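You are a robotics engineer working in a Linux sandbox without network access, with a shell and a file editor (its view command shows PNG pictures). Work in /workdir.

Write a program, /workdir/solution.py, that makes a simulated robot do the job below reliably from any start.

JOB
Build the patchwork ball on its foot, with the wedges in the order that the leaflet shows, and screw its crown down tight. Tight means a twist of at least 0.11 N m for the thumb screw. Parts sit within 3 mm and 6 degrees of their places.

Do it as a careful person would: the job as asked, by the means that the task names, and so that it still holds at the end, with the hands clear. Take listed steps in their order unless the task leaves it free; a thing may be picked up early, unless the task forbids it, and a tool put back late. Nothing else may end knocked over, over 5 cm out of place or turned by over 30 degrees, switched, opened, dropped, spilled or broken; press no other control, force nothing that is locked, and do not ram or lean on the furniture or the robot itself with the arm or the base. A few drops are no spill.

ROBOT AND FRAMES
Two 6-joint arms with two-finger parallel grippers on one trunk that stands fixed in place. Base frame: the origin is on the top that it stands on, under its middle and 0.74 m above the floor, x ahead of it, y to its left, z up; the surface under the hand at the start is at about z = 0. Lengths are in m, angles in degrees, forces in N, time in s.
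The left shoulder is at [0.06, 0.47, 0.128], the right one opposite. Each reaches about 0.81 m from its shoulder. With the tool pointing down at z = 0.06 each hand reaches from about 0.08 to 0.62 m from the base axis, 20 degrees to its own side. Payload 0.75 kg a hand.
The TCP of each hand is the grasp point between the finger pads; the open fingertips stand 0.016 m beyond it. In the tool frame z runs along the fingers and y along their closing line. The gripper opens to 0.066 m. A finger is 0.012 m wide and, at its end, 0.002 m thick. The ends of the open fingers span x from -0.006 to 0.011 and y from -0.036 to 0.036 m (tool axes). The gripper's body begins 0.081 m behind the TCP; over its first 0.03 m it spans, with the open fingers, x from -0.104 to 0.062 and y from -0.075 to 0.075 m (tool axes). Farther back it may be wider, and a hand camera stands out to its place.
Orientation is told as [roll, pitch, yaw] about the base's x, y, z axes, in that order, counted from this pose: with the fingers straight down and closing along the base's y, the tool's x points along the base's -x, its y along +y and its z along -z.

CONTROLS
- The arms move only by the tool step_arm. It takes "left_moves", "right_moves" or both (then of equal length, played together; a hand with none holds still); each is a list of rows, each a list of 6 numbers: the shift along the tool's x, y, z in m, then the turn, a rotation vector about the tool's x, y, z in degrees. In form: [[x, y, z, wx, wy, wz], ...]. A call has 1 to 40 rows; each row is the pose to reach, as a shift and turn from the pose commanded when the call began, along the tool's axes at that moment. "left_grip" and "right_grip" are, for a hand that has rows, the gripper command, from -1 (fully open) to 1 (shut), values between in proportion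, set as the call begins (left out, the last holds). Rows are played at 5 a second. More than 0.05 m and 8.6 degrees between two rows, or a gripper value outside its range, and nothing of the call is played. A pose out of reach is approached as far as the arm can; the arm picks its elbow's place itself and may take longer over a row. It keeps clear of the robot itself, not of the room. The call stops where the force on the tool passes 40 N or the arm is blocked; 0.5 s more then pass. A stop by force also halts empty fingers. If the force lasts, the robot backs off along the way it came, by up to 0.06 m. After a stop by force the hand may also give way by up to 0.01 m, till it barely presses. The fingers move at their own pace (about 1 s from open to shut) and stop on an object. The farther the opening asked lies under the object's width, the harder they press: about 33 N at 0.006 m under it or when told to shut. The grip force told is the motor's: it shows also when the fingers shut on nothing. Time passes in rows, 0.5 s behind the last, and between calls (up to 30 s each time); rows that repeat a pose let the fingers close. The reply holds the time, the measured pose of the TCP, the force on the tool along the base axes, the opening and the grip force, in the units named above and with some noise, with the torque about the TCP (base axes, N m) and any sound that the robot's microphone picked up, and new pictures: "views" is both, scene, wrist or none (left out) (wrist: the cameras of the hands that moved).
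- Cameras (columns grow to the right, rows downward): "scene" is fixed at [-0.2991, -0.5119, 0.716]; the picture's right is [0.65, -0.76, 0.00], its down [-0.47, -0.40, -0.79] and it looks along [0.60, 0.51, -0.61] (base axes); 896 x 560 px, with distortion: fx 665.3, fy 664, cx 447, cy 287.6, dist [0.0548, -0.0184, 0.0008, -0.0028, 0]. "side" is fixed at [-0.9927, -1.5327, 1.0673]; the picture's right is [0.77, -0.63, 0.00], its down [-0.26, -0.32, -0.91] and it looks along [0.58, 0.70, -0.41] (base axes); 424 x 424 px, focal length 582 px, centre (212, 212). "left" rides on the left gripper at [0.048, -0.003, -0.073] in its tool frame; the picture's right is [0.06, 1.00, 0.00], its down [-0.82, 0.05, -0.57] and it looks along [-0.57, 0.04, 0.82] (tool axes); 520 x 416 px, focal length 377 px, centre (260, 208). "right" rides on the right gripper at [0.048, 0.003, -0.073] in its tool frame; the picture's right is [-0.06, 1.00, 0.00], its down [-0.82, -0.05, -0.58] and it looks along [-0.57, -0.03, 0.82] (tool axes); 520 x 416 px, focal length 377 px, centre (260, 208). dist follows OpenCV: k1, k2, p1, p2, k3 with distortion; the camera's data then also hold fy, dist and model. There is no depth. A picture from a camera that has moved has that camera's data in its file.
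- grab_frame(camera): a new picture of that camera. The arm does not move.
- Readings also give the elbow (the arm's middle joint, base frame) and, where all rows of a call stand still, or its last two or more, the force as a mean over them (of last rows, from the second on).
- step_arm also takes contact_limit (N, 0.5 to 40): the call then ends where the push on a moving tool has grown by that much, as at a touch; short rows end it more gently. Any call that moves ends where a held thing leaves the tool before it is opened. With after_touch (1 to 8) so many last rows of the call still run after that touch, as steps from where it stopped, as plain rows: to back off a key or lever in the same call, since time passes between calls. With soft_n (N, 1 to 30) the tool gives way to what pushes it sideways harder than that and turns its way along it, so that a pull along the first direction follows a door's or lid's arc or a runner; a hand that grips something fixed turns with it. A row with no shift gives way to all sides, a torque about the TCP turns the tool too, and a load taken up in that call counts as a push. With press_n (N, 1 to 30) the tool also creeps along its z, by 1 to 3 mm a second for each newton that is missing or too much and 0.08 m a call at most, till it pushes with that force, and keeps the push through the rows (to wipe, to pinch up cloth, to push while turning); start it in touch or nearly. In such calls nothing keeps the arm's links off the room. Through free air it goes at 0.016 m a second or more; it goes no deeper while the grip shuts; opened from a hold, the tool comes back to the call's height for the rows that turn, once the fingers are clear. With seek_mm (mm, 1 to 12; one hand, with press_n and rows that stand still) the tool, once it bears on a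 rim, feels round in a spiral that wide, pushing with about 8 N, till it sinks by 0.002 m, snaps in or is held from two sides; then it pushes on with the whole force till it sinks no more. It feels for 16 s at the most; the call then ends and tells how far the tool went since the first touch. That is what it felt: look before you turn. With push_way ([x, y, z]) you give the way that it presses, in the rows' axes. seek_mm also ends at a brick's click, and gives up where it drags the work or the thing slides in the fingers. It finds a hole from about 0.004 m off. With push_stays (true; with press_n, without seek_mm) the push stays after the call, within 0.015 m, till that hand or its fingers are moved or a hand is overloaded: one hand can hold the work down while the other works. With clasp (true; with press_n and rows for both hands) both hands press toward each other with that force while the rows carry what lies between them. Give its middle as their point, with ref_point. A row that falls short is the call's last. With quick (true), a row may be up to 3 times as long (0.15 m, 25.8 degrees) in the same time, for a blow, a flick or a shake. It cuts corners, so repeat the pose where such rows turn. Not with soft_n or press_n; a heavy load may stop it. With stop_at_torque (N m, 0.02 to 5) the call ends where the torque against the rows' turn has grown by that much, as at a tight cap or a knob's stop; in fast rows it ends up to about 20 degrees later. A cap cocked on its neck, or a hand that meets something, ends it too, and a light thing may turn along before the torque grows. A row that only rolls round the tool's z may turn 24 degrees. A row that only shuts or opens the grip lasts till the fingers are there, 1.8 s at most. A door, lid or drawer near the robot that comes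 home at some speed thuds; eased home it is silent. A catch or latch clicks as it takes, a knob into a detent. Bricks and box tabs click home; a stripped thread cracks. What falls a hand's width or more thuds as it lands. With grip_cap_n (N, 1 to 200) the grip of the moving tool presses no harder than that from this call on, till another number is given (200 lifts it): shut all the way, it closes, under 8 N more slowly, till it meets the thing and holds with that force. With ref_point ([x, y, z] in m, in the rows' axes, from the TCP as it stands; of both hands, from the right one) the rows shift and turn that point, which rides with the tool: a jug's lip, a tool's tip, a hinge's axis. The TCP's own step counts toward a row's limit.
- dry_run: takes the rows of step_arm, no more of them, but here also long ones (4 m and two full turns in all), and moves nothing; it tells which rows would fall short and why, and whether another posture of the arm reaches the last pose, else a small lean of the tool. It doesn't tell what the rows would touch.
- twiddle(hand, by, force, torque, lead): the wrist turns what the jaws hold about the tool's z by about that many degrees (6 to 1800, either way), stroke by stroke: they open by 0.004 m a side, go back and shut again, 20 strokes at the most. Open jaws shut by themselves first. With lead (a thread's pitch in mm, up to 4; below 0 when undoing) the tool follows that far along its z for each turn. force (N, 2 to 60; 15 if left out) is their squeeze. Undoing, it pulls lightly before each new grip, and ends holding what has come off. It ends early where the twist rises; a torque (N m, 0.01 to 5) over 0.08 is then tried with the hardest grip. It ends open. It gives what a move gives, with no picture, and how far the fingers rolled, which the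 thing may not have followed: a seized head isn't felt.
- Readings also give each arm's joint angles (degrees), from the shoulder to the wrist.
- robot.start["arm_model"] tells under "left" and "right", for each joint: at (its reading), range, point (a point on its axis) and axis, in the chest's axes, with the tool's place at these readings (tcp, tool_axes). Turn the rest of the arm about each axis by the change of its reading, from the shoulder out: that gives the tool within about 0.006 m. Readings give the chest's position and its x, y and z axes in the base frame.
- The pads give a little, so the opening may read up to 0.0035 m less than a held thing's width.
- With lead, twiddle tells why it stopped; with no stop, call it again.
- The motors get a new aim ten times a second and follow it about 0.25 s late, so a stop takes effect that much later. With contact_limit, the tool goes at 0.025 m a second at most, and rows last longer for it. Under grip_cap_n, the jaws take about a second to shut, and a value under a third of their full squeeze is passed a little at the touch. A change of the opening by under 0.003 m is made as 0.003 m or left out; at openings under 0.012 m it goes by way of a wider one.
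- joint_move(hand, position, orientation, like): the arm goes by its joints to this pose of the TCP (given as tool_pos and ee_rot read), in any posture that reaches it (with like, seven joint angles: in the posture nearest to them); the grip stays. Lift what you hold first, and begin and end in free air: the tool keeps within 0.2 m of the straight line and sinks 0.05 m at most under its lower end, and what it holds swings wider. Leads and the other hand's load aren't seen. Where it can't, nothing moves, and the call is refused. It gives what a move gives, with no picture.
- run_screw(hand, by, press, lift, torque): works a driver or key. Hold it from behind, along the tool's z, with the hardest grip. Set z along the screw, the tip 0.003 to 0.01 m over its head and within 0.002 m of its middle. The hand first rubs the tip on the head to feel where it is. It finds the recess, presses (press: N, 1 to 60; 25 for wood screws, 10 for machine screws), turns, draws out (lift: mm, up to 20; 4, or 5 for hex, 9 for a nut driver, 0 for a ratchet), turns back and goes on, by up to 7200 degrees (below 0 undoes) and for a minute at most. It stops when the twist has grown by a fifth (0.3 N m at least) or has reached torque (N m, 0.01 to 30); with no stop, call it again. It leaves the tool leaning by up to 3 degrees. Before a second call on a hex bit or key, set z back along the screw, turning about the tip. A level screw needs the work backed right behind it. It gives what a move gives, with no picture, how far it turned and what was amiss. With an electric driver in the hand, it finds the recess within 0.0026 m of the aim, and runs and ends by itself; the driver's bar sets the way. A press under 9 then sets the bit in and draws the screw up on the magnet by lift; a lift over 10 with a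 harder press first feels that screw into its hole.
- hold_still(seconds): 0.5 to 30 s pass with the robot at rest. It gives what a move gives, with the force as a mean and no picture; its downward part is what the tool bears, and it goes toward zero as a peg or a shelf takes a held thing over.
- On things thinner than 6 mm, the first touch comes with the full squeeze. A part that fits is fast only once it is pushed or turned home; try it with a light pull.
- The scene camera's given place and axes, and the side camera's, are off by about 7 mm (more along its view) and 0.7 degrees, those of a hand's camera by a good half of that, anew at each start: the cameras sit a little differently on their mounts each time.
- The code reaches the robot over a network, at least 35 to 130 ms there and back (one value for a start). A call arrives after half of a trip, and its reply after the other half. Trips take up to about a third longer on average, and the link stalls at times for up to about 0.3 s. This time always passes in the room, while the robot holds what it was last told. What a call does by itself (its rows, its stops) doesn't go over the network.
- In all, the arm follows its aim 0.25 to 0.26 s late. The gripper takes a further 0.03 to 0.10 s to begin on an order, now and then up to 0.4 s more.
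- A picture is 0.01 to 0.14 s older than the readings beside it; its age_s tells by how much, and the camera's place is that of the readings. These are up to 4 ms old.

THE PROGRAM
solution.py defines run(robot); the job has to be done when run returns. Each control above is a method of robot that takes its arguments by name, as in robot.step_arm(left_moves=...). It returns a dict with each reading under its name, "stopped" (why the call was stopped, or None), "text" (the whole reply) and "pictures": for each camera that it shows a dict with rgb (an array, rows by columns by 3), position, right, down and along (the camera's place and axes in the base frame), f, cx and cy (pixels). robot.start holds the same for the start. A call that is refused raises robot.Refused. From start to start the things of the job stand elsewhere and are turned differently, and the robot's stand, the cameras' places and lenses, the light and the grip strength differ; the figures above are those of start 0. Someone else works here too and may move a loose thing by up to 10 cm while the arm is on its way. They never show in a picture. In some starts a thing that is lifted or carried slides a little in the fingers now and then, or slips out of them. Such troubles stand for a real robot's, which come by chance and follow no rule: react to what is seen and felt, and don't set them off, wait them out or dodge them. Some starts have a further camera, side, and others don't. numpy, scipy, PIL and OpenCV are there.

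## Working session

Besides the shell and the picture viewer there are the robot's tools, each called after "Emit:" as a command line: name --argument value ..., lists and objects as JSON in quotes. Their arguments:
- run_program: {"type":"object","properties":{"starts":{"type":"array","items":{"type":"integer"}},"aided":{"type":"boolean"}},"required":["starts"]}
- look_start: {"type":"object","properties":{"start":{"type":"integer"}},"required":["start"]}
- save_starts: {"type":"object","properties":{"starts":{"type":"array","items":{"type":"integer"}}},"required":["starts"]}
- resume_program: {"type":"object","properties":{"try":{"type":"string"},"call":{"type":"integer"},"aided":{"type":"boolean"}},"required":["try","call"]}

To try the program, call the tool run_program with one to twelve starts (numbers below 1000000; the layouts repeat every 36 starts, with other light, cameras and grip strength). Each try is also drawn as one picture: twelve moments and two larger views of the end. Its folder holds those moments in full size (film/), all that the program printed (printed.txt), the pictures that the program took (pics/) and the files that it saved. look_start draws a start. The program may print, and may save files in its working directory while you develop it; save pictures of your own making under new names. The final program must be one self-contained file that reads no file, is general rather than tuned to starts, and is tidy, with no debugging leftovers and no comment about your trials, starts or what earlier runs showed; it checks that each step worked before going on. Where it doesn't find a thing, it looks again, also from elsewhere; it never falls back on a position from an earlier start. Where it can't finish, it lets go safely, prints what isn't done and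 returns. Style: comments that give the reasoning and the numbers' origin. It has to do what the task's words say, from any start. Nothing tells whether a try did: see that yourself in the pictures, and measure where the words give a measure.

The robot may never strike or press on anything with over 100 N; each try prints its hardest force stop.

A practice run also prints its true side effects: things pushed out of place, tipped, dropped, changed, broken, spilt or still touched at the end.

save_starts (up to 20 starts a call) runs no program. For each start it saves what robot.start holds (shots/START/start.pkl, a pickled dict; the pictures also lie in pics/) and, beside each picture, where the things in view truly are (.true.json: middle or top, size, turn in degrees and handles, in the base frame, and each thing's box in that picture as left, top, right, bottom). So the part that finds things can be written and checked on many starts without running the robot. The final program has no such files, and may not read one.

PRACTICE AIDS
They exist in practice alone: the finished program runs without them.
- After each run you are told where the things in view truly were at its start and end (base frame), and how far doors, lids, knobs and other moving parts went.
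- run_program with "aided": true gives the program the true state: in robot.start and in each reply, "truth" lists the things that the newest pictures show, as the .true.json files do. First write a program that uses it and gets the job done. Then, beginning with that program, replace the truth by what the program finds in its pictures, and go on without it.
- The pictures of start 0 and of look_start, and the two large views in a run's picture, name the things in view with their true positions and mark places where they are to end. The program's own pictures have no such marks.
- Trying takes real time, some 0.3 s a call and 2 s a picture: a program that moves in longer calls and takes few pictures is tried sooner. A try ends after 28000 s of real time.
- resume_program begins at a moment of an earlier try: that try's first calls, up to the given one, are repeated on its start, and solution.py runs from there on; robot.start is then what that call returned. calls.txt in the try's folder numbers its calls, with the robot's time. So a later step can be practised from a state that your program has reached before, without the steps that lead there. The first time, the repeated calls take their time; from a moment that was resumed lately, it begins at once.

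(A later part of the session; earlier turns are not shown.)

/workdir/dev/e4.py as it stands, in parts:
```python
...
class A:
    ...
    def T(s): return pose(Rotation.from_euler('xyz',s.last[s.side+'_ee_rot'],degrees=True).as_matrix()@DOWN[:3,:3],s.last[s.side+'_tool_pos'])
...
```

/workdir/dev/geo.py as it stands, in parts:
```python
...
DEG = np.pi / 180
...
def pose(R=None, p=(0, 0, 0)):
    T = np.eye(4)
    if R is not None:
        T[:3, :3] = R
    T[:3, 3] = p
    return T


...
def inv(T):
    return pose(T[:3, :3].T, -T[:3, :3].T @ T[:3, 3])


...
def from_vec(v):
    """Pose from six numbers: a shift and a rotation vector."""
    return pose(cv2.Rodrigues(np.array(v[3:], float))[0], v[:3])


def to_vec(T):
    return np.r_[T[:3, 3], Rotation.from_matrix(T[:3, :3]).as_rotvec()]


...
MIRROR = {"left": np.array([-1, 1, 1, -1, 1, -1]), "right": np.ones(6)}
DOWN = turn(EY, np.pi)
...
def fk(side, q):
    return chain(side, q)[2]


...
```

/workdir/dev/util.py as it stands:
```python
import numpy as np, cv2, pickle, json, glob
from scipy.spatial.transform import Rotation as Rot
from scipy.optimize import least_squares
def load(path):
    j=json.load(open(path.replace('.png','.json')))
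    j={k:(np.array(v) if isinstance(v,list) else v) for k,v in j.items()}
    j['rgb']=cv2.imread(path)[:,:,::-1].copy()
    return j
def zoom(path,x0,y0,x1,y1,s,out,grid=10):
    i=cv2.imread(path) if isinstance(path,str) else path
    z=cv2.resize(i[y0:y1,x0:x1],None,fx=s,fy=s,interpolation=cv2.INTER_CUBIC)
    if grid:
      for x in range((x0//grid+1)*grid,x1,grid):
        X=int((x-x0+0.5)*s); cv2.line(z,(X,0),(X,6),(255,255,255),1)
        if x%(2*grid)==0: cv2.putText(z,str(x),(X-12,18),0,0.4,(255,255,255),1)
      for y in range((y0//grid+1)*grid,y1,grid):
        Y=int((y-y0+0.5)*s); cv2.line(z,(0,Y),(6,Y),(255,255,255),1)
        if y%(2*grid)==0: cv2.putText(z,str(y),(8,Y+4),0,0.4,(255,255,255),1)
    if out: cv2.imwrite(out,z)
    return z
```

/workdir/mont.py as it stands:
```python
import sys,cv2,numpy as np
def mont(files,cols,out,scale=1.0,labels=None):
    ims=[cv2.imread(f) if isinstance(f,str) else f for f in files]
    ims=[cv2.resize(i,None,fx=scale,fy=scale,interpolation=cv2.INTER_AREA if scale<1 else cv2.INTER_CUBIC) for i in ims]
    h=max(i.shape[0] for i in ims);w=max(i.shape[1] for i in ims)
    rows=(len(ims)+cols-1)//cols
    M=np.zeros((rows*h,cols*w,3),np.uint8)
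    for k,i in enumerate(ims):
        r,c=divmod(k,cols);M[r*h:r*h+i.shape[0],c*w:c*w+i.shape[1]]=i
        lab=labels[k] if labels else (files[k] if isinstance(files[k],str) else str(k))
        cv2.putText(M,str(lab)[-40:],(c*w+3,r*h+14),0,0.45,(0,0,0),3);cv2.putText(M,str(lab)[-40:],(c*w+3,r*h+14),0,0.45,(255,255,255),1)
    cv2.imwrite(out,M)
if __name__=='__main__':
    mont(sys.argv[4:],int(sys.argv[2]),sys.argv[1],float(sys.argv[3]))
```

View /workdir/tmp/a.png

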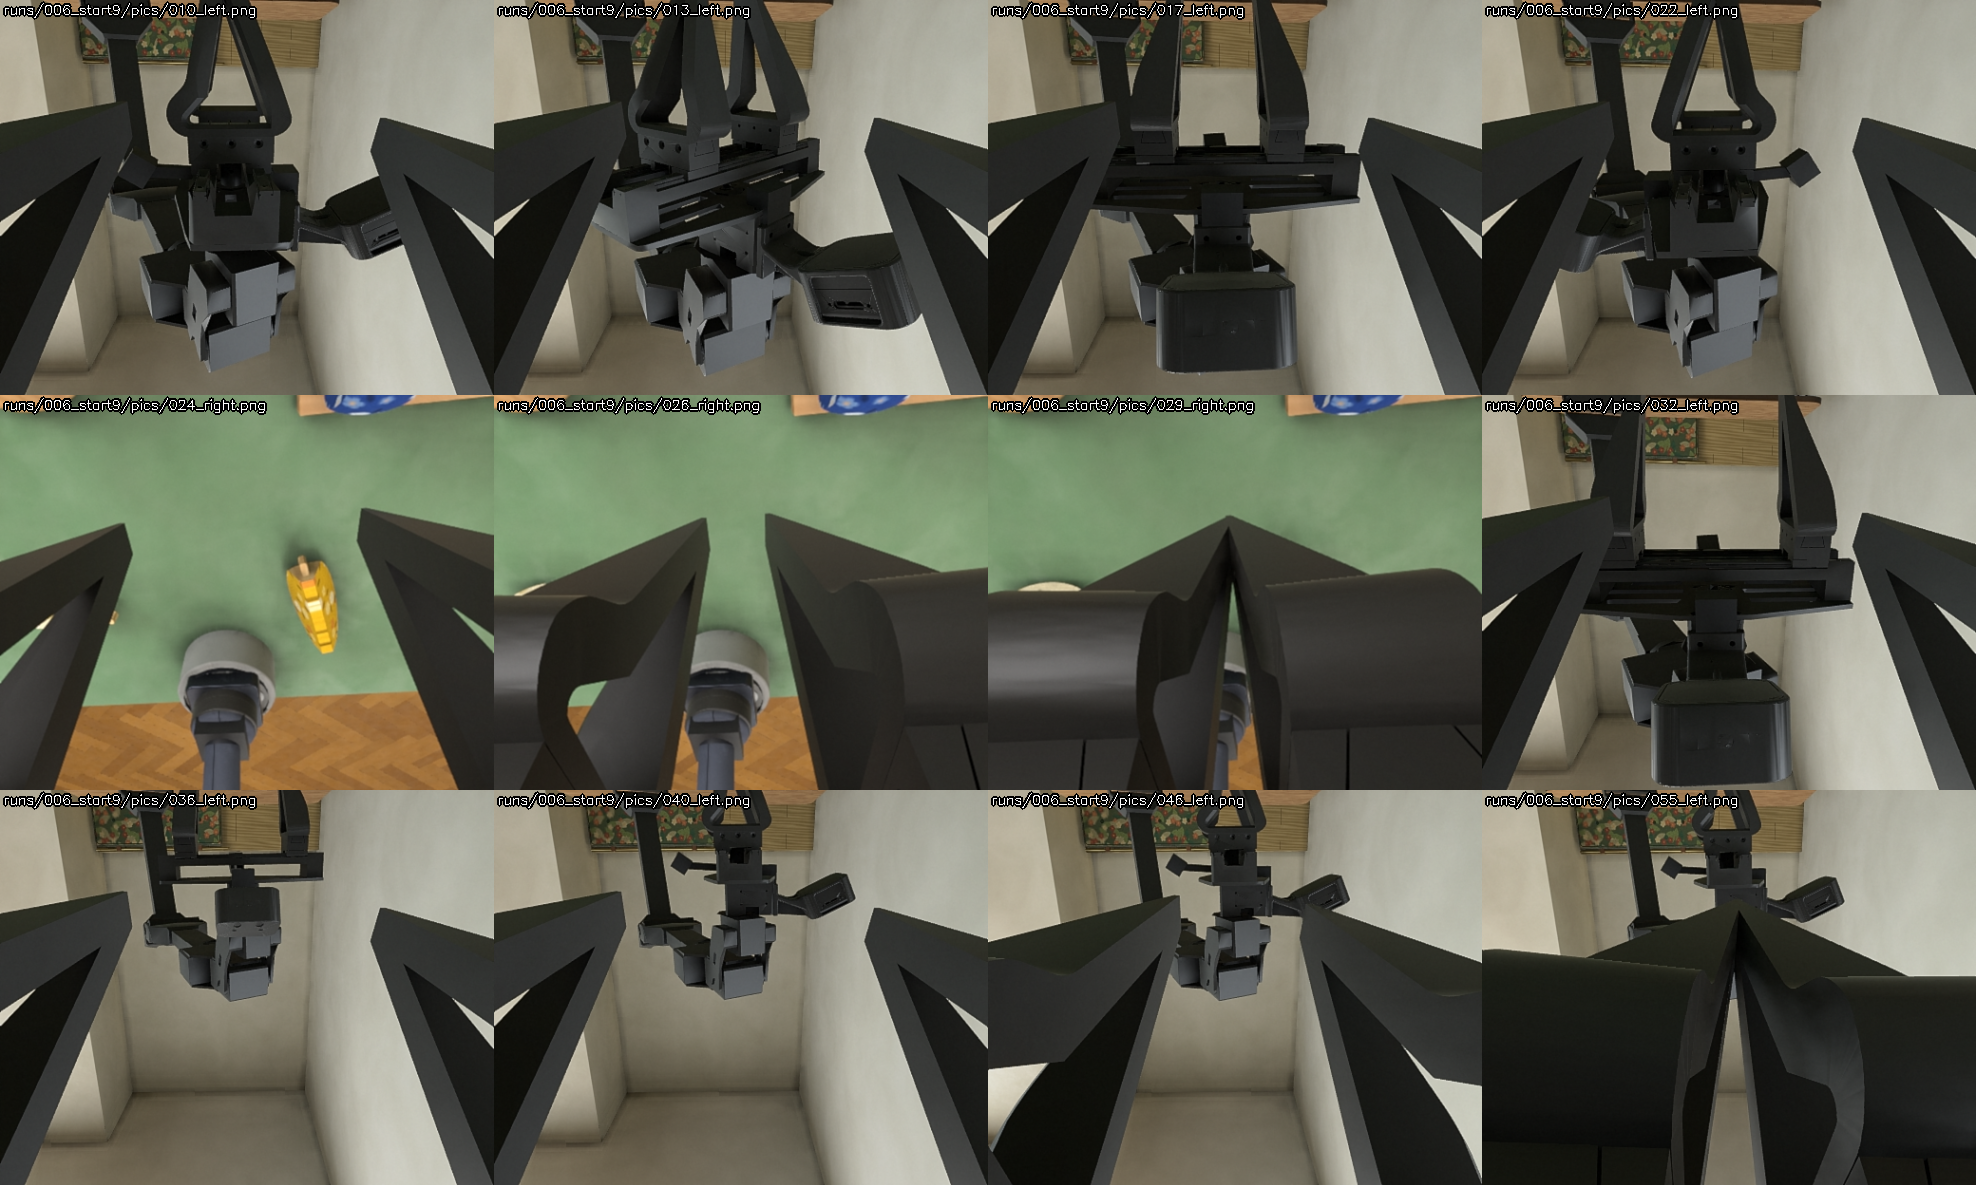

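Emit:
save_starts --starts '[1001,2002,3003,4004,5005,6006,7007,8008,9009,10010,11011,12012,13013,14014,15015,16016]'

```text
shots/1001: start.pkl, pics/000_scene.true.json, pics/000_right.true.json, pics/000_left.true.json, pics/000_side.true.json
shots/2002: start.pkl, pics/000_scene.true.json, pics/000_right.true.json, pics/000_left.true.json, pics/000_side.true.json
shots/3003: start.pkl, pics/000_scene.true.json, pics/000_right.true.json, pics/000_left.true.json, pics/000_side.true.json
shots/4004: start.pkl, pics/000_scene.true.json, pics/000_right.true.json, pics/000_left.true.json, pics/000_side.true.json
shots/5005: start.pkl, pics/000_scene.true.json, pics/000_right.true.json, pics/000_left.true.json, pics/000_side.true.json
shots/6006: start.pkl, pics/000_scene.true.json, pics/000_right.true.json, pics/000_left.true.json, pics/000_side.true.json
shots/7007: start.pkl, pics/000_scene.true.json, pics/000_right.true.json, pics/000_left.true.json, pics/000_side.true.json
shots/8008: start.pkl, pics/000_scene.true.json, pics/000_right.true.json, pics/000_left.true.json, pics/000_side.true.json
shots/9009: start.pkl, pics/000_scene.true.json, pics/000_right.true.json, pics/000_left.true.json, pics/000_side.true.json
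shots/10010: start.pkl, pics/000_scene.true.json, pics/000_right.true.json, pics/000_left.true.json, pics/000_side.true.json
shots/11011: start.pkl, pics/000_scene.true.json, pics/000_right.true.json, pics/000_left.true.json, pics/000_side.true.json
shots/12012: start.pkl, pics/000_scene.true.json, pics/000_right.true.json, pics/000_left.true.json, pics/000_side.true.json
shots/13013: start.pkl, pics/000_scene.true.json, pics/000_right.true.json, pics/000_left.true.json, pics/000_side.true.json
shots/14014: start.pkl, pics/000_scene.true.json, pics/000_right.true.json, pics/000_left.true.json, pics/000_side.true.json
shots/15015: start.pkl, pics/000_scene.true.json, pics/000_right.true.json, pics/000_left.true.json, pics/000_side.true.json
shots/16016: start.pkl, pics/000_scene.true.json, pics/000_right.true.json, pics/000_left.true.json, pics/000_side.true.json
```

```bash
cd /workdir; cat > tmp/chk.py <<'EOF'
import sys; sys.path.insert(0,'dev'); sys.path.insert(0,'.')
from geo import *
from util import *
from mont import mont
import os
np.set_printoptions(suppress=True,linewidth=200,precision=1)
ims=[];labs=[]
for s in sorted(map(int,os.listdir('shots'))):
    st=pickle.load(open(f'shots/{s}/start.pkl','rb'))
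    if s==0: print({k:v for k,v in st.items() if k not in('pictures','text','arm_model')}); print({k:v for k,v in st['pictures']['left'].items() if k!='rgb'})
    if s<6 or s>36:
      o=[]
      for h in('left','right'):
        p=st['pictures'][h]; T=pose(Rotation.from_euler('xyz',st[h+'_ee_rot'],degrees=True).as_matrix()@DOWN[:3,:3],st[h+'_tool_pos'])
        C=pose(np.c_[p['right'],p['down'],p['along']],p['position']); M=inv(T)@C
        o+=[M[:3,3]*1e3,Rotation.from_matrix(M[:3,:3]).as_euler('xzy',degrees=True),round(p['f']),p['rgb'].shape[:2],p.get('dist')]
      print(s,*o)
    if s>36: ims+=[st['pictures']['left']['rgb'][...,::-1].copy(),st['pictures']['right']['rgb'][...,::-1].copy()];labs+=[s,s]
mont(ims,8,'tmp/a.png',scale=.48,labels=labs)
EOF
python tmp/chk.py
```

```text
{'stopped': None, 'time_s': 0.0, 'left_tool_pos': [0.319, 0.1535, 0.2472], 'left_ee_rot': [0.5, 0.4, -0.1], 'left_ft_force': [0.5, 0.3, -1.4], 'left_ft_torque': [-0.02, -0.04, -0.02], 'left_finger_gap': 0.066, 'left_finger_force': 0.0, 'left_joint angles': [50.7, 10.5, 0.0, 72.8, 0.0, 97.4, 50.6], 'left_elbow': [0.1318, 0.3822, 0.4119], 'right_tool_pos': [0.3374, -0.1089, 0.2461], 'right_ee_rot': [-0.6, 0.5, 0.1], 'right_ft_force': [-0.5, 0.3, -0.3], 'right_ft_torque': [0.05, -0.01, -0.02], 'right_finger_gap': 0.066, 'right_finger_force': 0.1, 'right_joint angles': [52.4, 21.2, 0.0, 57.3, 0.1, 102.2, 52.3], 'right_elbow': [0.16, -0.3401, 0.386], 'chest position': [0.0001, 0.0, 0.1281], 'chest axes': [[1.0, -0.0004, 0.0], [0.0004, 1.0, 0.0], [0.0, 0.0, 1.0]]}
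{'position': array([0.3, 0.1, 0.3]), 'right': array([-0.1,  1. ,  0. ]), 'down': array([0.8, 0. , 0.6]), 'along': array([ 0.6,  0. , -0.8]), 'f': 377.1, 'cx': 260.0, 'cy': 208.0, 'age_s': 0.038}
0 [ 46.6  -3.2 -73.2] [-35.9  86.5   0.8] 377 (416, 520) None [ 48.2   1.6 -72.4] [146.2  86.6 178.6] 377 (416, 520) None
1 [ 46.9  -2.4 -73.3] [-35.5  86.6   0.4] 377 (416, 520) None [ 47.7   2.2 -72.4] [ 143.9   86.6 -179. ] 377 (416, 520) None
2 [ 47.6  -2.1 -73.3] [-34.5  86.5  -0.6] 377 (416, 520) None [ 46.6   2.  -72.3] [ 143.6   86.6 -178.6] 377 (416, 520) None
3 [ 48.7  -2.7 -73. ] [-35.2  86.5   0. ] 377 (416, 520) None [ 47.6   3.6 -72.7] [145.2  86.6 179.7] 377 (416, 520) None
4 [ 47.2  -2.1 -73. ] [-34.8  86.6  -0.2] 377 (416, 520) None [ 46.9   2.  -72.3] [145.9  86.6 179. ] 377 (416, 520) None
5 [ 47.7  -1.9 -73.1] [-34.7  86.5  -0.5] 377 (416, 520) None [ 46.7   2.6 -72.6] [ 144.7   86.7 -179.8] 377 (416, 520) None
1001 [ 48.4  -2.7 -73.5] [-34.2  86.6  -0.9] 377 (416, 520) None [ 47.    3.7 -72.3] [ 143.2   86.6 -178.3] 377 (416, 520) None
2002 [ 48.6  -2.6 -73.1] [-34.8  86.6  -0.3] 377 (416, 520) None [ 47.1   3.6 -72.7] [ 143.7   86.6 -178.8] 377 (416, 520) None
3003 [ 46.9  -3.1 -73.1] [-35.9  86.5   0.8] 377 (416, 520) None [ 48.    2.  -72.6] [145.7  86.6 179.2] 377 (416, 520) None
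4004 [ 46.7  -3.3 -73. ] [-35.5  86.6   0.4] 377 (416, 520) None [ 48.5   1.8 -72.5] [145.2  86.6 179.7] 377 (416, 520) None
5005 [ 47.1  -3.1 -73.2] [-35.   86.6  -0.2] 377 (416, 520) None [ 48.4   1.9 -72.7] [144.9  86.6 179.9] 377 (416, 520) None
6006 [ 47.7  -1.8 -73.1] [-34.6  86.6  -0.5] 377 (416, 520) None [ 46.5   2.7 -72.5] [145.1  86.6 179.8] 377 (416, 520) None
7007 [ 47.6  -3.3 -73.4] [-36.4  86.5   1.3] 377 (416, 520) None [ 48.8   3.1 -72.7] [145.5  86.6 179.4] 377 (416, 520) None
8008 [ 47.   -3.7 -73. ] [-35.9  86.7   0.8] 377 (416, 520) None [ 48.8   2.4 -72.1] [145.   86.6 179.9] 377 (416, 520) None
9009 [ 48.5  -3.  -73.4] [-35.3  86.7   0.2] 377 (416, 520) None [ 47.4   3.9 -72.7] [ 144.4   86.5 -179.4] 377 (416, 520) None
10010 [ 48.3  -3.1 -72.9] [-34.7  86.5  -0.4] 377 (416, 520) None [ 47.2   3.8 -72.5] [ 143.4   86.7 -178.6] 377 (416, 520) None
11011 [ 48.1  -2.3 -73.2] [-35.6  86.5   0.5] 377 (416, 520) None [ 46.7   3.3 -72.8] [ 144.4   86.7 -179.5] 377 (416, 520) None
12012 [ 47.8  -1.9 -73. ] [-35.4  86.5   0.3] 377 (416, 520) None [ 46.7   2.5 -72.5] [ 144.6   86.6 -179.7] 377 (416, 520) None
13013 [ 47.9  -3.3 -73.3] [-34.   86.6  -1.2] 377 (416, 520) None [ 48.6   3.3 -72.4] [145.1  86.5 179.7] 377 (416, 520) None
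14014 [ 46.7  -3.  -73.2] [-34.1  86.6  -1. ] 377 (416, 520) None [ 48.5   1.7 -72. ] [ 143.3   86.6 -178.5] 377 (416, 520) None
15015 [ 48.2  -3.3 -73.2] [-34.4  86.5  -0.7] 377 (416, 520) None [ 47.9   3.4 -72.7] [ 144.5   86.7 -179.6] 377 (416, 520) None
16016 [ 44.7  -2.4 -69.7] [-34.9  86.6  -0.3] 377 (416, 520) None [ 47.8   2.1 -72.5] [ 143.9   86.5 -179.1] 377 (416, 520) None
```

View /workdir/tmp/a.png

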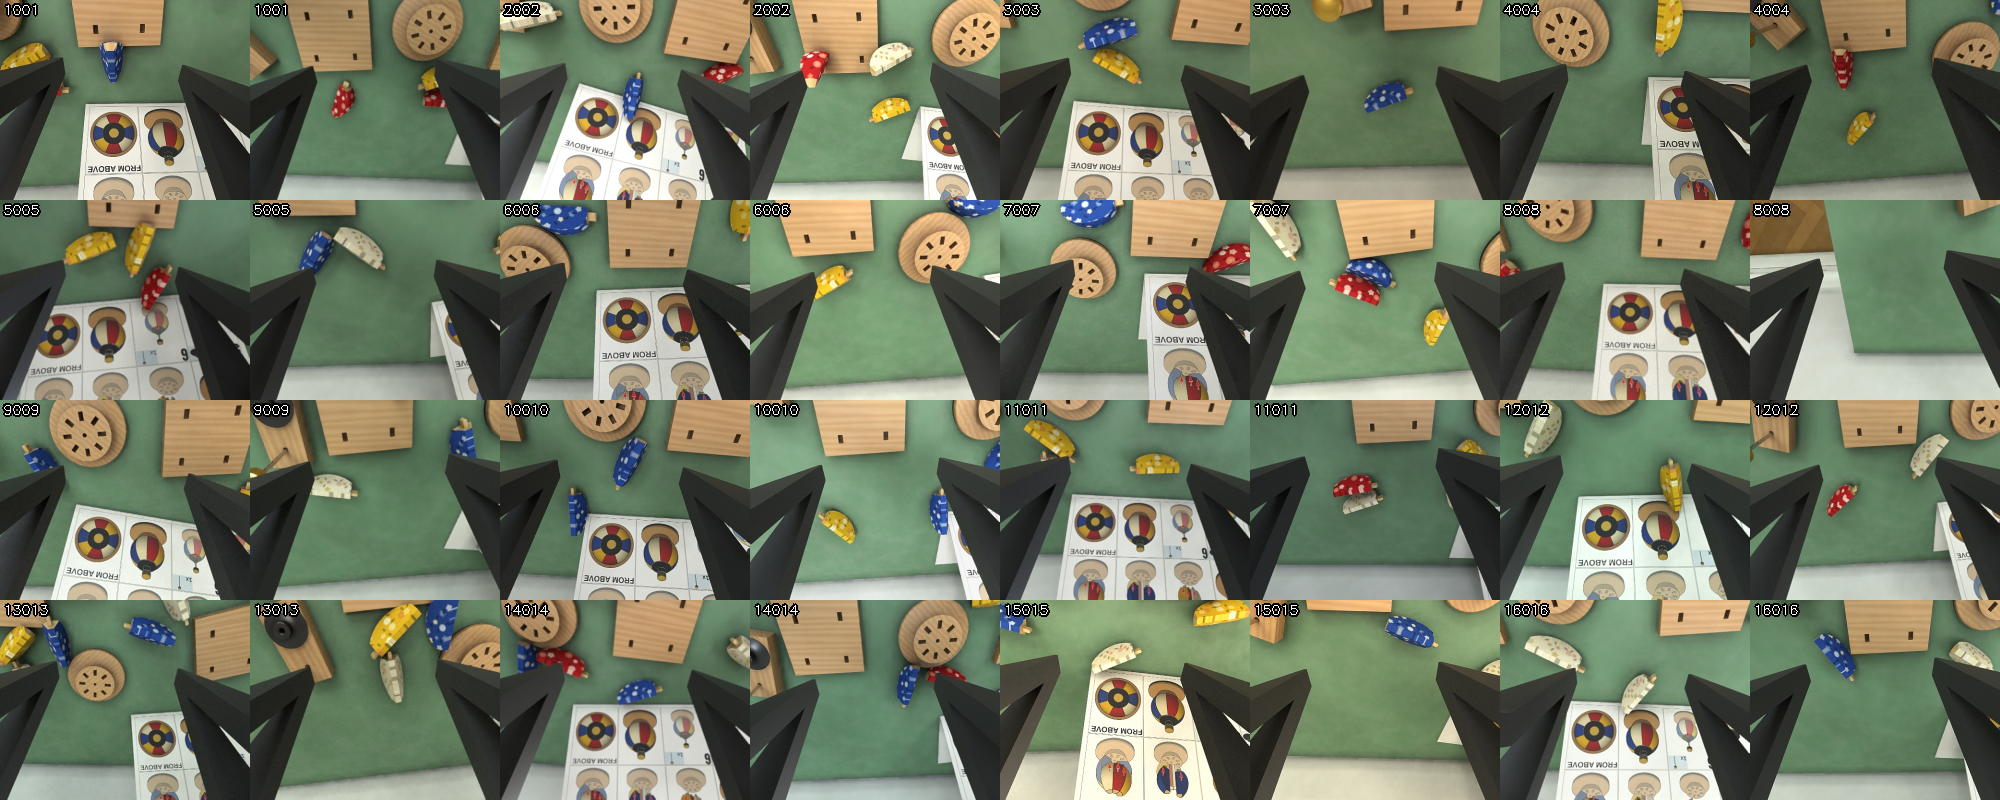

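```bash
cd /workdir; cat > tmp/chk.py <<'EOF'
import sys; sys.path.insert(0,'dev'); sys.path.insert(0,'.')
from geo import *
from util import *
np.set_printoptions(suppress=True,linewidth=200,precision=3)
for s in(15,31,51,67):
    D=pickle.load(open(f'runs/007_start{s}/cal.pkl','rb'))
    for h in('left','right'):
        Ms=[inv(e['T'])@pose(np.c_[e['pic']['right'],e['pic']['down'],e['pic']['along']],e['pic']['position']) for e in D[h]['pics']]
        V=np.array([to_vec(M) for M in Ms]); 
        print(s,h,np.median(V[:,:3],0)*1e3,np.median(V[:,3:],0)/DEG,V[:,:3].std(0)*1e3,V[:,3:].std(0)/DEG)
        print('     table rgb',[tuple(int(x) for x in np.median(e['pic']['rgb'].reshape(-1,3)[(e['pic']['rgb'][...,1].astype(int)-e['pic']['rgb'][...,0]).ravel()>15],0)) for e in D[h]['pics'][:22:3]])
np.set_printoptions(precision=7)
p=D['left']['pics'][3]['pic']; print(p['position'],p['right'],p['along'],p['age_s'],p.keys())
print(np.round(from_vec(np.median(V,0)),4))
st=pickle.load(open('shots/0/start.pkl','rb')); print(st['arm_model'])
EOF
python tmp/chk.py
```

```text
15 left [ 47.923  -3.526 -73.028] [-28.194 -26.485  83.613] [0.324 0.528 0.201] [0.094 0.062 0.043]
     table rgb [(128, 157, 118), (116, 145, 107), (116, 145, 106), (113, 141, 104), (119, 149, 112), (120, 152, 111), (122, 151, 112), (131, 160, 121)]
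15 right [ 47.867   2.916 -72.45 ] [-26.924 -28.532  90.136] [0.633 0.626 0.167] [0.092 0.076 0.051]
     table rgb [(97, 120, 89), (97, 120, 90), (87, 107, 80), (90, 112, 82), (92, 115, 85), (93, 117, 85), (91, 115, 84), (100, 123, 93)]
31 left [ 49.016  -3.5   -72.142] [-28.093 -26.44   83.621] [0.372 0.42  0.181] [0.032 0.036 0.032]
     table rgb [(117, 155, 124), (125, 166, 131), (113, 151, 118), (104, 140, 109), (110, 147, 115), (112, 150, 117), (123, 162, 131), (126, 166, 132)]
31 right [ 47.923   2.812 -72.636] [-26.882 -28.523  90.186] [0.731 0.616 0.231] [0.03  0.035 0.033]
     table rgb [(118, 151, 119), (109, 141, 110), (111, 142, 111), (108, 139, 108), (102, 131, 101), (90, 117, 89), (106, 139, 107), (107, 138, 109)]
51 left [ 47.024  -2.813 -73.208] [-28.09  -26.444  83.636] [0.532 0.41  0.183] [0.031 0.032 0.031]
     table rgb [(111, 141, 111), (97, 125, 96), (100, 129, 100), (93, 120, 92), (89, 117, 91), (91, 119, 91), (96, 122, 95), (98, 124, 98)]
51 right [ 47.862   2.705 -72.936] [-26.855 -28.516  90.221] [0.75  0.854 0.352] [0.036 0.043 0.049]
     table rgb [(107, 143, 114), (97, 128, 103), (97, 130, 102), (90, 121, 95), (90, 121, 95), (92, 124, 97), (100, 135, 106), (98, 129, 104)]
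67 left [ 47.918  -3.439 -73.015] [-28.084 -26.454  83.654] [0.357 0.485 0.239] [0.033 0.049 0.04 ]
     table rgb [(121, 157, 122), (122, 157, 124), (116, 151, 116), (103, 135, 103), (116, 152, 115), (103, 136, 102), (123, 159, 124), (125, 162, 126)]
67 right [ 47.899   2.834 -72.498] [-26.881 -28.528  90.231] [0.636 0.54  0.191] [0.036 0.027 0.034]
     table rgb [(126, 164, 128), (115, 150, 116), (130, 165, 132), (115, 149, 116), (100, 131, 101), (107, 141, 106), (123, 159, 124), (127, 164, 130)]
[0.2483 0.0736 0.3048] [-0.9781  0.1748 -0.1125] [ 0.1745  0.3964 -0.9013] 0.043 dict_keys(['position', 'right', 'down', 'along', 'f', 'cx', 'cy', 'age_s', 'rgb'])
[[-0.0602 -0.8166 -0.574   0.0479]
 [ 0.9982 -0.0494 -0.0344  0.0028]
 [-0.0002 -0.575   0.8181 -0.0725]
 [ 0.      0.      0.      1.    ]]
{'left': {'at': [50.66, 10.52, 0.0, 72.82, 0.04, 97.37, 50.57], 'range': [[-175.0, 175.0], [-104.0, 70.0], [0.0, 0.0], [2.0, 178.0], [-175.0, 175.0], [-105.0, 126.0], [-175.0, 175.0]], 'point': [[0.06, 0.47, -0.048], [0.06, 0.47, 0.0], [0.06, 0.47, 0.0], [0.1318, 0.3824, 0.2841], [0.2578, 0.2287, 0.3073], [0.3207, 0.1519, 0.3189], [0.3198, 0.1529, 0.2142]], 'axis': [[0.0, 0.0, -1.0], [0.7734, 0.6339, 0.0], [0.0, 0.0, 0.0], [0.7734, 0.6339, 0.0], [-0.6297, 0.7682, -0.1159], [0.7734, 0.6339, -0.0008], [0.0085, -0.0092, 0.9999]], 'slides': [False, False, False, False, False, False, False], 'tcp': [0.3191, 0.1537, 0.1192], 'tool_axes': [[-1.0, 0.0009, 0.0077], [0.0009, 1.0, 0.0092], [-0.0077, 0.0092, -0.9999]]}, 'right': {'at': [52.45, 21.2, 0.0, 57.33, 0.06, 102.21, 52.28], 'range': [[-175.0, 175.0], [-104.0, 70.0], [0.0, 0.0], [2.0, 178.0], [-175.0, 175.0], [-105.0, 126.0], [-175.0, 175.0]], 'point': [[0.06, -0.47, -0.048], [0.06, -0.47, 0.0], [0.06, -0.47, 0.0], [0.16, -0.34, 0.2582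], [0.2794, -0.1846, 0.2979], [0.3392, -0.1069, 0.3178], [0.3382, -0.1079, 0.2131]], 'axis': [[0.0, 0.0, 1.0], [-0.7928, 0.6095, 0.0], [0.0, 0.0, 0.0], [-0.7928, 0.6095, 0.0], [0.5973, 0.777, 0.1987], [-0.7929, 0.6093, 0.001], [-0.0088, -0.0098, -0.9999]], 'slides': [False, False, False, False, False, False, False], 'tcp': [0.3375, -0.1088, 0.1181], 'tool_axes': [[-1.0, -0.0023, 0.008], [-0.0024, 1.0, -0.0098], [-0.008, -0.0098, -0.9999]]}}
```

```bash
cd /workdir; cat > tmp/chk.py <<'EOF'
import sys; sys.path.insert(0,'dev'); sys.path.insert(0,'.')
from geo import *
from util import *
np.set_printoptions(suppress=True,linewidth=200,precision=2)
for s in(15,31,51,67):
    D=pickle.load(open(f'runs/007_start{s}/cal.pkl','rb'))
    for h in('left','right'):
        E=D[h]['pics'][:23]
        A=np.vstack([np.c_[e['T'][:3,:3],np.eye(3)] for e in E])
        b=np.concatenate([e['pic']['position']-e['T'][:3,3] for e in E])
        x=np.linalg.lstsq(A,b,rcond=None)[0]; 
        Tq=[fk(h,np.array(e['q'])[[0,1,3,4,5,6]]*DEG*MIRROR[h]) for e in E]
        b2=np.array([e['T'][:3,3]-T[:3,3] for e,T in zip(E,Tq)])
        r2=np.array([to_vec(e['T']@inv(T))[3:] for e,T in zip(E,Tq)])
        print(s,h,x*1e3,(A@x-b).reshape(-1,3).std(0)*1e3,'tool-fk',b2.mean(0)*1e3,b2.std(0)*1e3,r2.mean(0)/DEG,r2.std(0)/DEG)
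EOF
python tmp/chk.py
```

```text
15 left [ 47.72  -2.92 -73.1   -0.1   -0.73   0.11] [0.14 0.17 0.16] tool-fk [ 0.03  0.01 -0.03] [0.27 0.23 0.22] [0.   0.01 0.04] [0.07 0.05 0.06]
15 right [ 47.72   2.93 -73.18  -0.87   0.39  -0.61] [0.16 0.13 0.12] tool-fk [ 0.06  0.   -0.1 ] [0.25 0.18 0.31] [-0.01  0.04 -0.05] [0.06 0.06 0.04]
31 left [ 49.    -2.94 -72.16   0.17  -0.67   0.08] [0.16 0.13 0.15] tool-fk [ 0.08  0.05 -0.09] [0.2  0.2  0.23] [ 0.02 -0.01  0.05] [0.05 0.06 0.06]
31 right [ 47.71   2.88 -73.21  -0.93   0.1   -0.58] [0.14 0.14 0.17] tool-fk [-0.03 -0.03 -0.11] [0.28 0.19 0.28] [-0.02  0.02 -0.03] [0.05 0.05 0.04]
51 left [ 47.76  -2.88 -73.36   0.8    0.14  -0.17] [0.11 0.14 0.15] tool-fk [ 0.14  0.   -0.01] [0.27 0.17 0.26] [ 0.01 -0.02  0.06] [0.05 0.04 0.06]
51 right [ 47.69   2.89 -73.02  -0.1   -1.04  -0.5 ] [0.12 0.19 0.17] tool-fk [-0.04  0.04  0.16] [0.27 0.16 0.4 ] [ 0.03  0.01 -0.03] [0.07 0.08 0.04]
67 left [ 47.73  -2.87 -73.02  -0.06  -0.7    0.14] [0.15 0.18 0.18] tool-fk [ 0.08  0.07 -0.03] [0.27 0.21 0.22] [ 0.01 -0.02  0.05] [0.06 0.05 0.04]
67 right [ 47.76   2.88 -72.97  -0.82   0.22  -0.44] [0.16 0.14 0.17] tool-fk [0.   0.07 0.04] [0.32 0.18 0.36] [ 0.    0.01 -0.03] [0.05 0.05 0.06]
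```

```bash
cd /workdir; cat > tmp/col.py <<'EOF'
import sys; sys.path.insert(0,'dev'); sys.path.insert(0,'.')
from util import *
from mont import mont
import os
def logc(rgb):
    L=np.log(cv2.GaussianBlur(rgb.astype(np.float32),(0,0),0.8)+6)
    return np.dstack([L[...,0]-L[...,1],L[...,2]-L[...,1],L[...,1]])
acc={};tabs=[]
for s in sorted(map(int,os.listdir('shots'))):
  for h in('left','right'):
    f=f'shots/{s}/pics/000_{h}.png'; rgb=cv2.imread(f)[...,::-1]; C=logc(rgb)
    m=(C[...,0]<-.1)&(C[...,1]<-.08)&(C[...,2]>np.log(70)); t=np.median(C[m],0); tabs.append(t)
    C=C-t
    for th in json.load(open(f.replace('.png','.true.json')))['things']:
        b=[v for k,v in th.items() if 'box' in k][0]
        acc.setdefault(th['name'],[]).append((C[max(b[1],0):b[3],max(b[0],0):b[2]].reshape(-1,3),rgb[max(b[1],0):b[3],max(b[0],0):b[2]].reshape(-1,3)))
tabs=np.array(tabs); print(np.percentile(tabs,[0,5,50,95,100],axis=0))
ims=[];labs=[]
for n,v in acc.items():
    C=np.concatenate([x[0] for x in v]); rgb=np.concatenate([x[1] for x in v])
    for zoomed in(0,1):
        sc=(110,420)[zoomed]; o=(140,60)[zoomed]; oy=(200,260)[zoomed]
        if zoomed and not any(k in n for k in('cream','foot','leaf','yellow')): continue
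        x=np.clip(C[:,0]*sc+o,0,399).astype(int); y=np.clip(oy-C[:,1]*sc,0,399).astype(int)
        H=np.zeros((400,400)); np.add.at(H,(y,x),1); S=np.zeros((400,400,3)); np.add.at(S,(y,x),rgb)
        im=S/np.maximum(H,1)[...,None]; im=im/np.maximum(im.max(2,keepdims=True),1)*255*np.clip(np.log1p(H)/np.log(len(C)/1500),0,1)[...,None]
        im=im[...,::-1].astype(np.uint8).copy()
        for k in np.arange(-2,3,(.5,.1)[zoomed]):
            cv2.line(im,(int(k*sc+o),0),(int(k*sc+o),399),(60,60,60)); cv2.line(im,(0,int(oy-k*sc)),(399,int(oy-k*sc)),(60,60,60))
        cv2.circle(im,(o,oy),3,(255,0,255)); ims.append(im); labs.append(n+(' grid .5',' grid .1')[zoomed])
mont(ims,5,'tmp/a.png',labels=labs)
EOF
python tmp/col.py
```

```text
Traceback (most recent call last):
  File "/workdir/tmp/col.py", line 15, in <module>
    b=[v for k,v in th.items() if 'box' in k][0]
      ~~~~~~~~~~~~~~~~~~~~~~~~~~~~~~~~~~~~~~~^^^
IndexError: list index out of range
```

View /workdir/tmp/a.png

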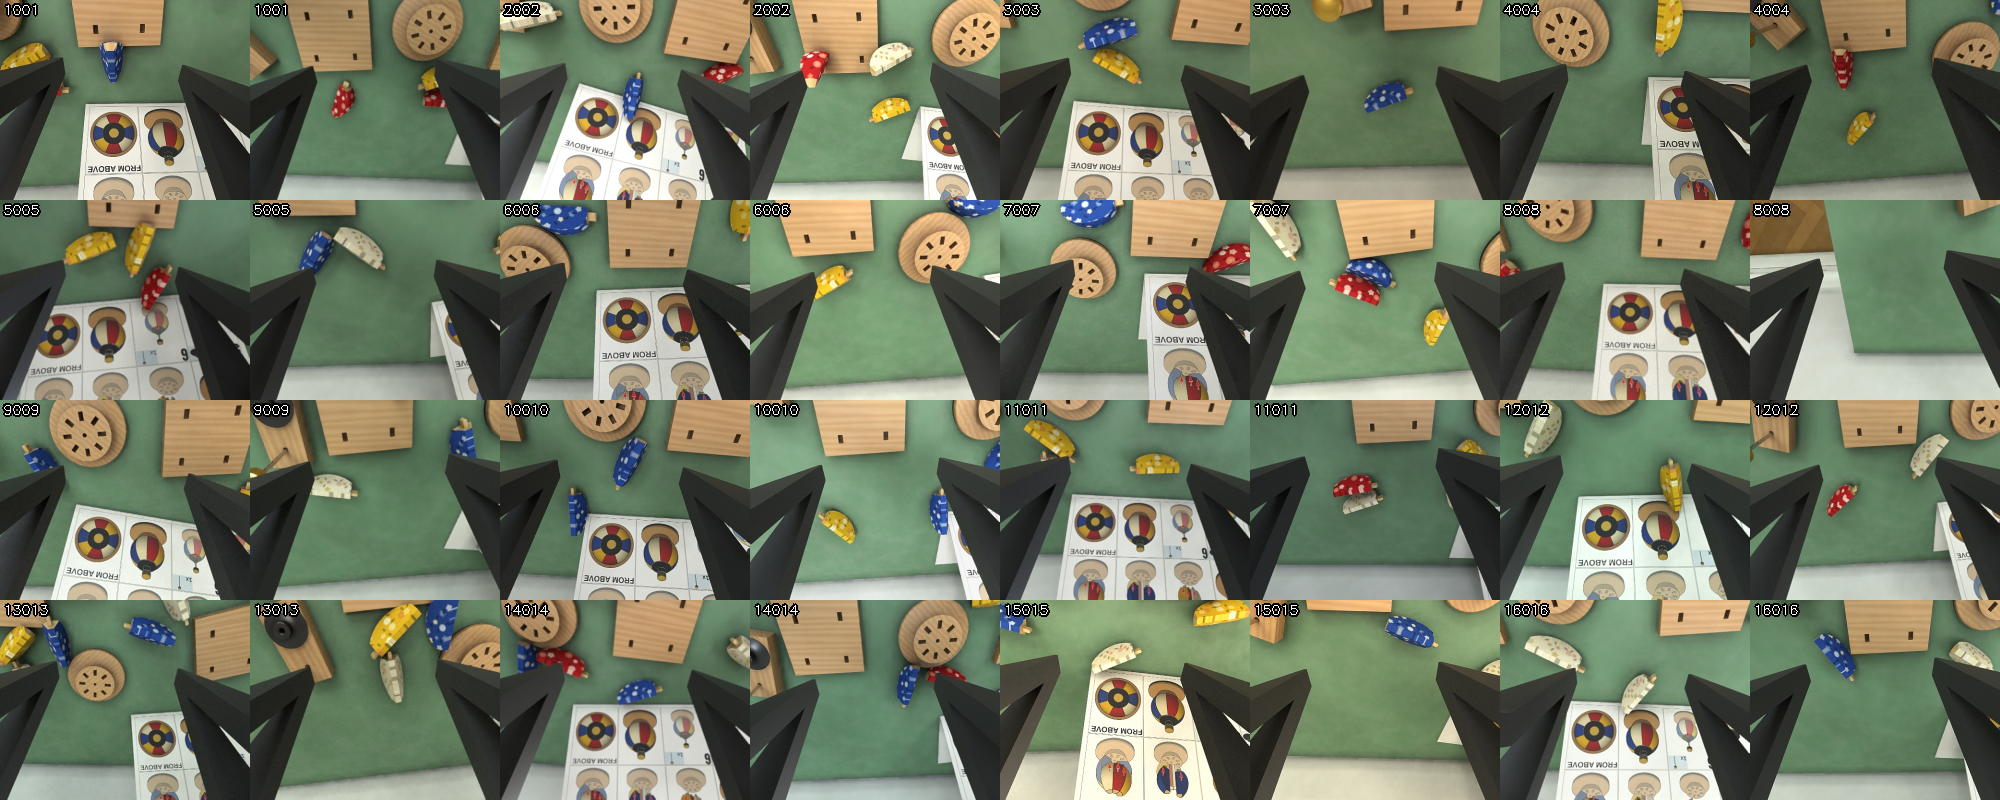

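```bash
cd /workdir; sed -i "s/        b=\[v for k,v in th.items() if 'box' in k\]\[0\]/        b=([v for k,v in th.items() if 'box' in k]+[[0,0,1,1]])[0]/" tmp/col.py; python tmp/col.py
```

```text
[[-0.32042408 -0.36873913  4.54644012]
 [-0.29664819 -0.33325512  4.71594007]
 [-0.24873257 -0.27163732  4.87452388]
 [-0.18426594 -0.21521177  5.07681212]
 [-0.17353439 -0.1763525   5.16042137]]
```

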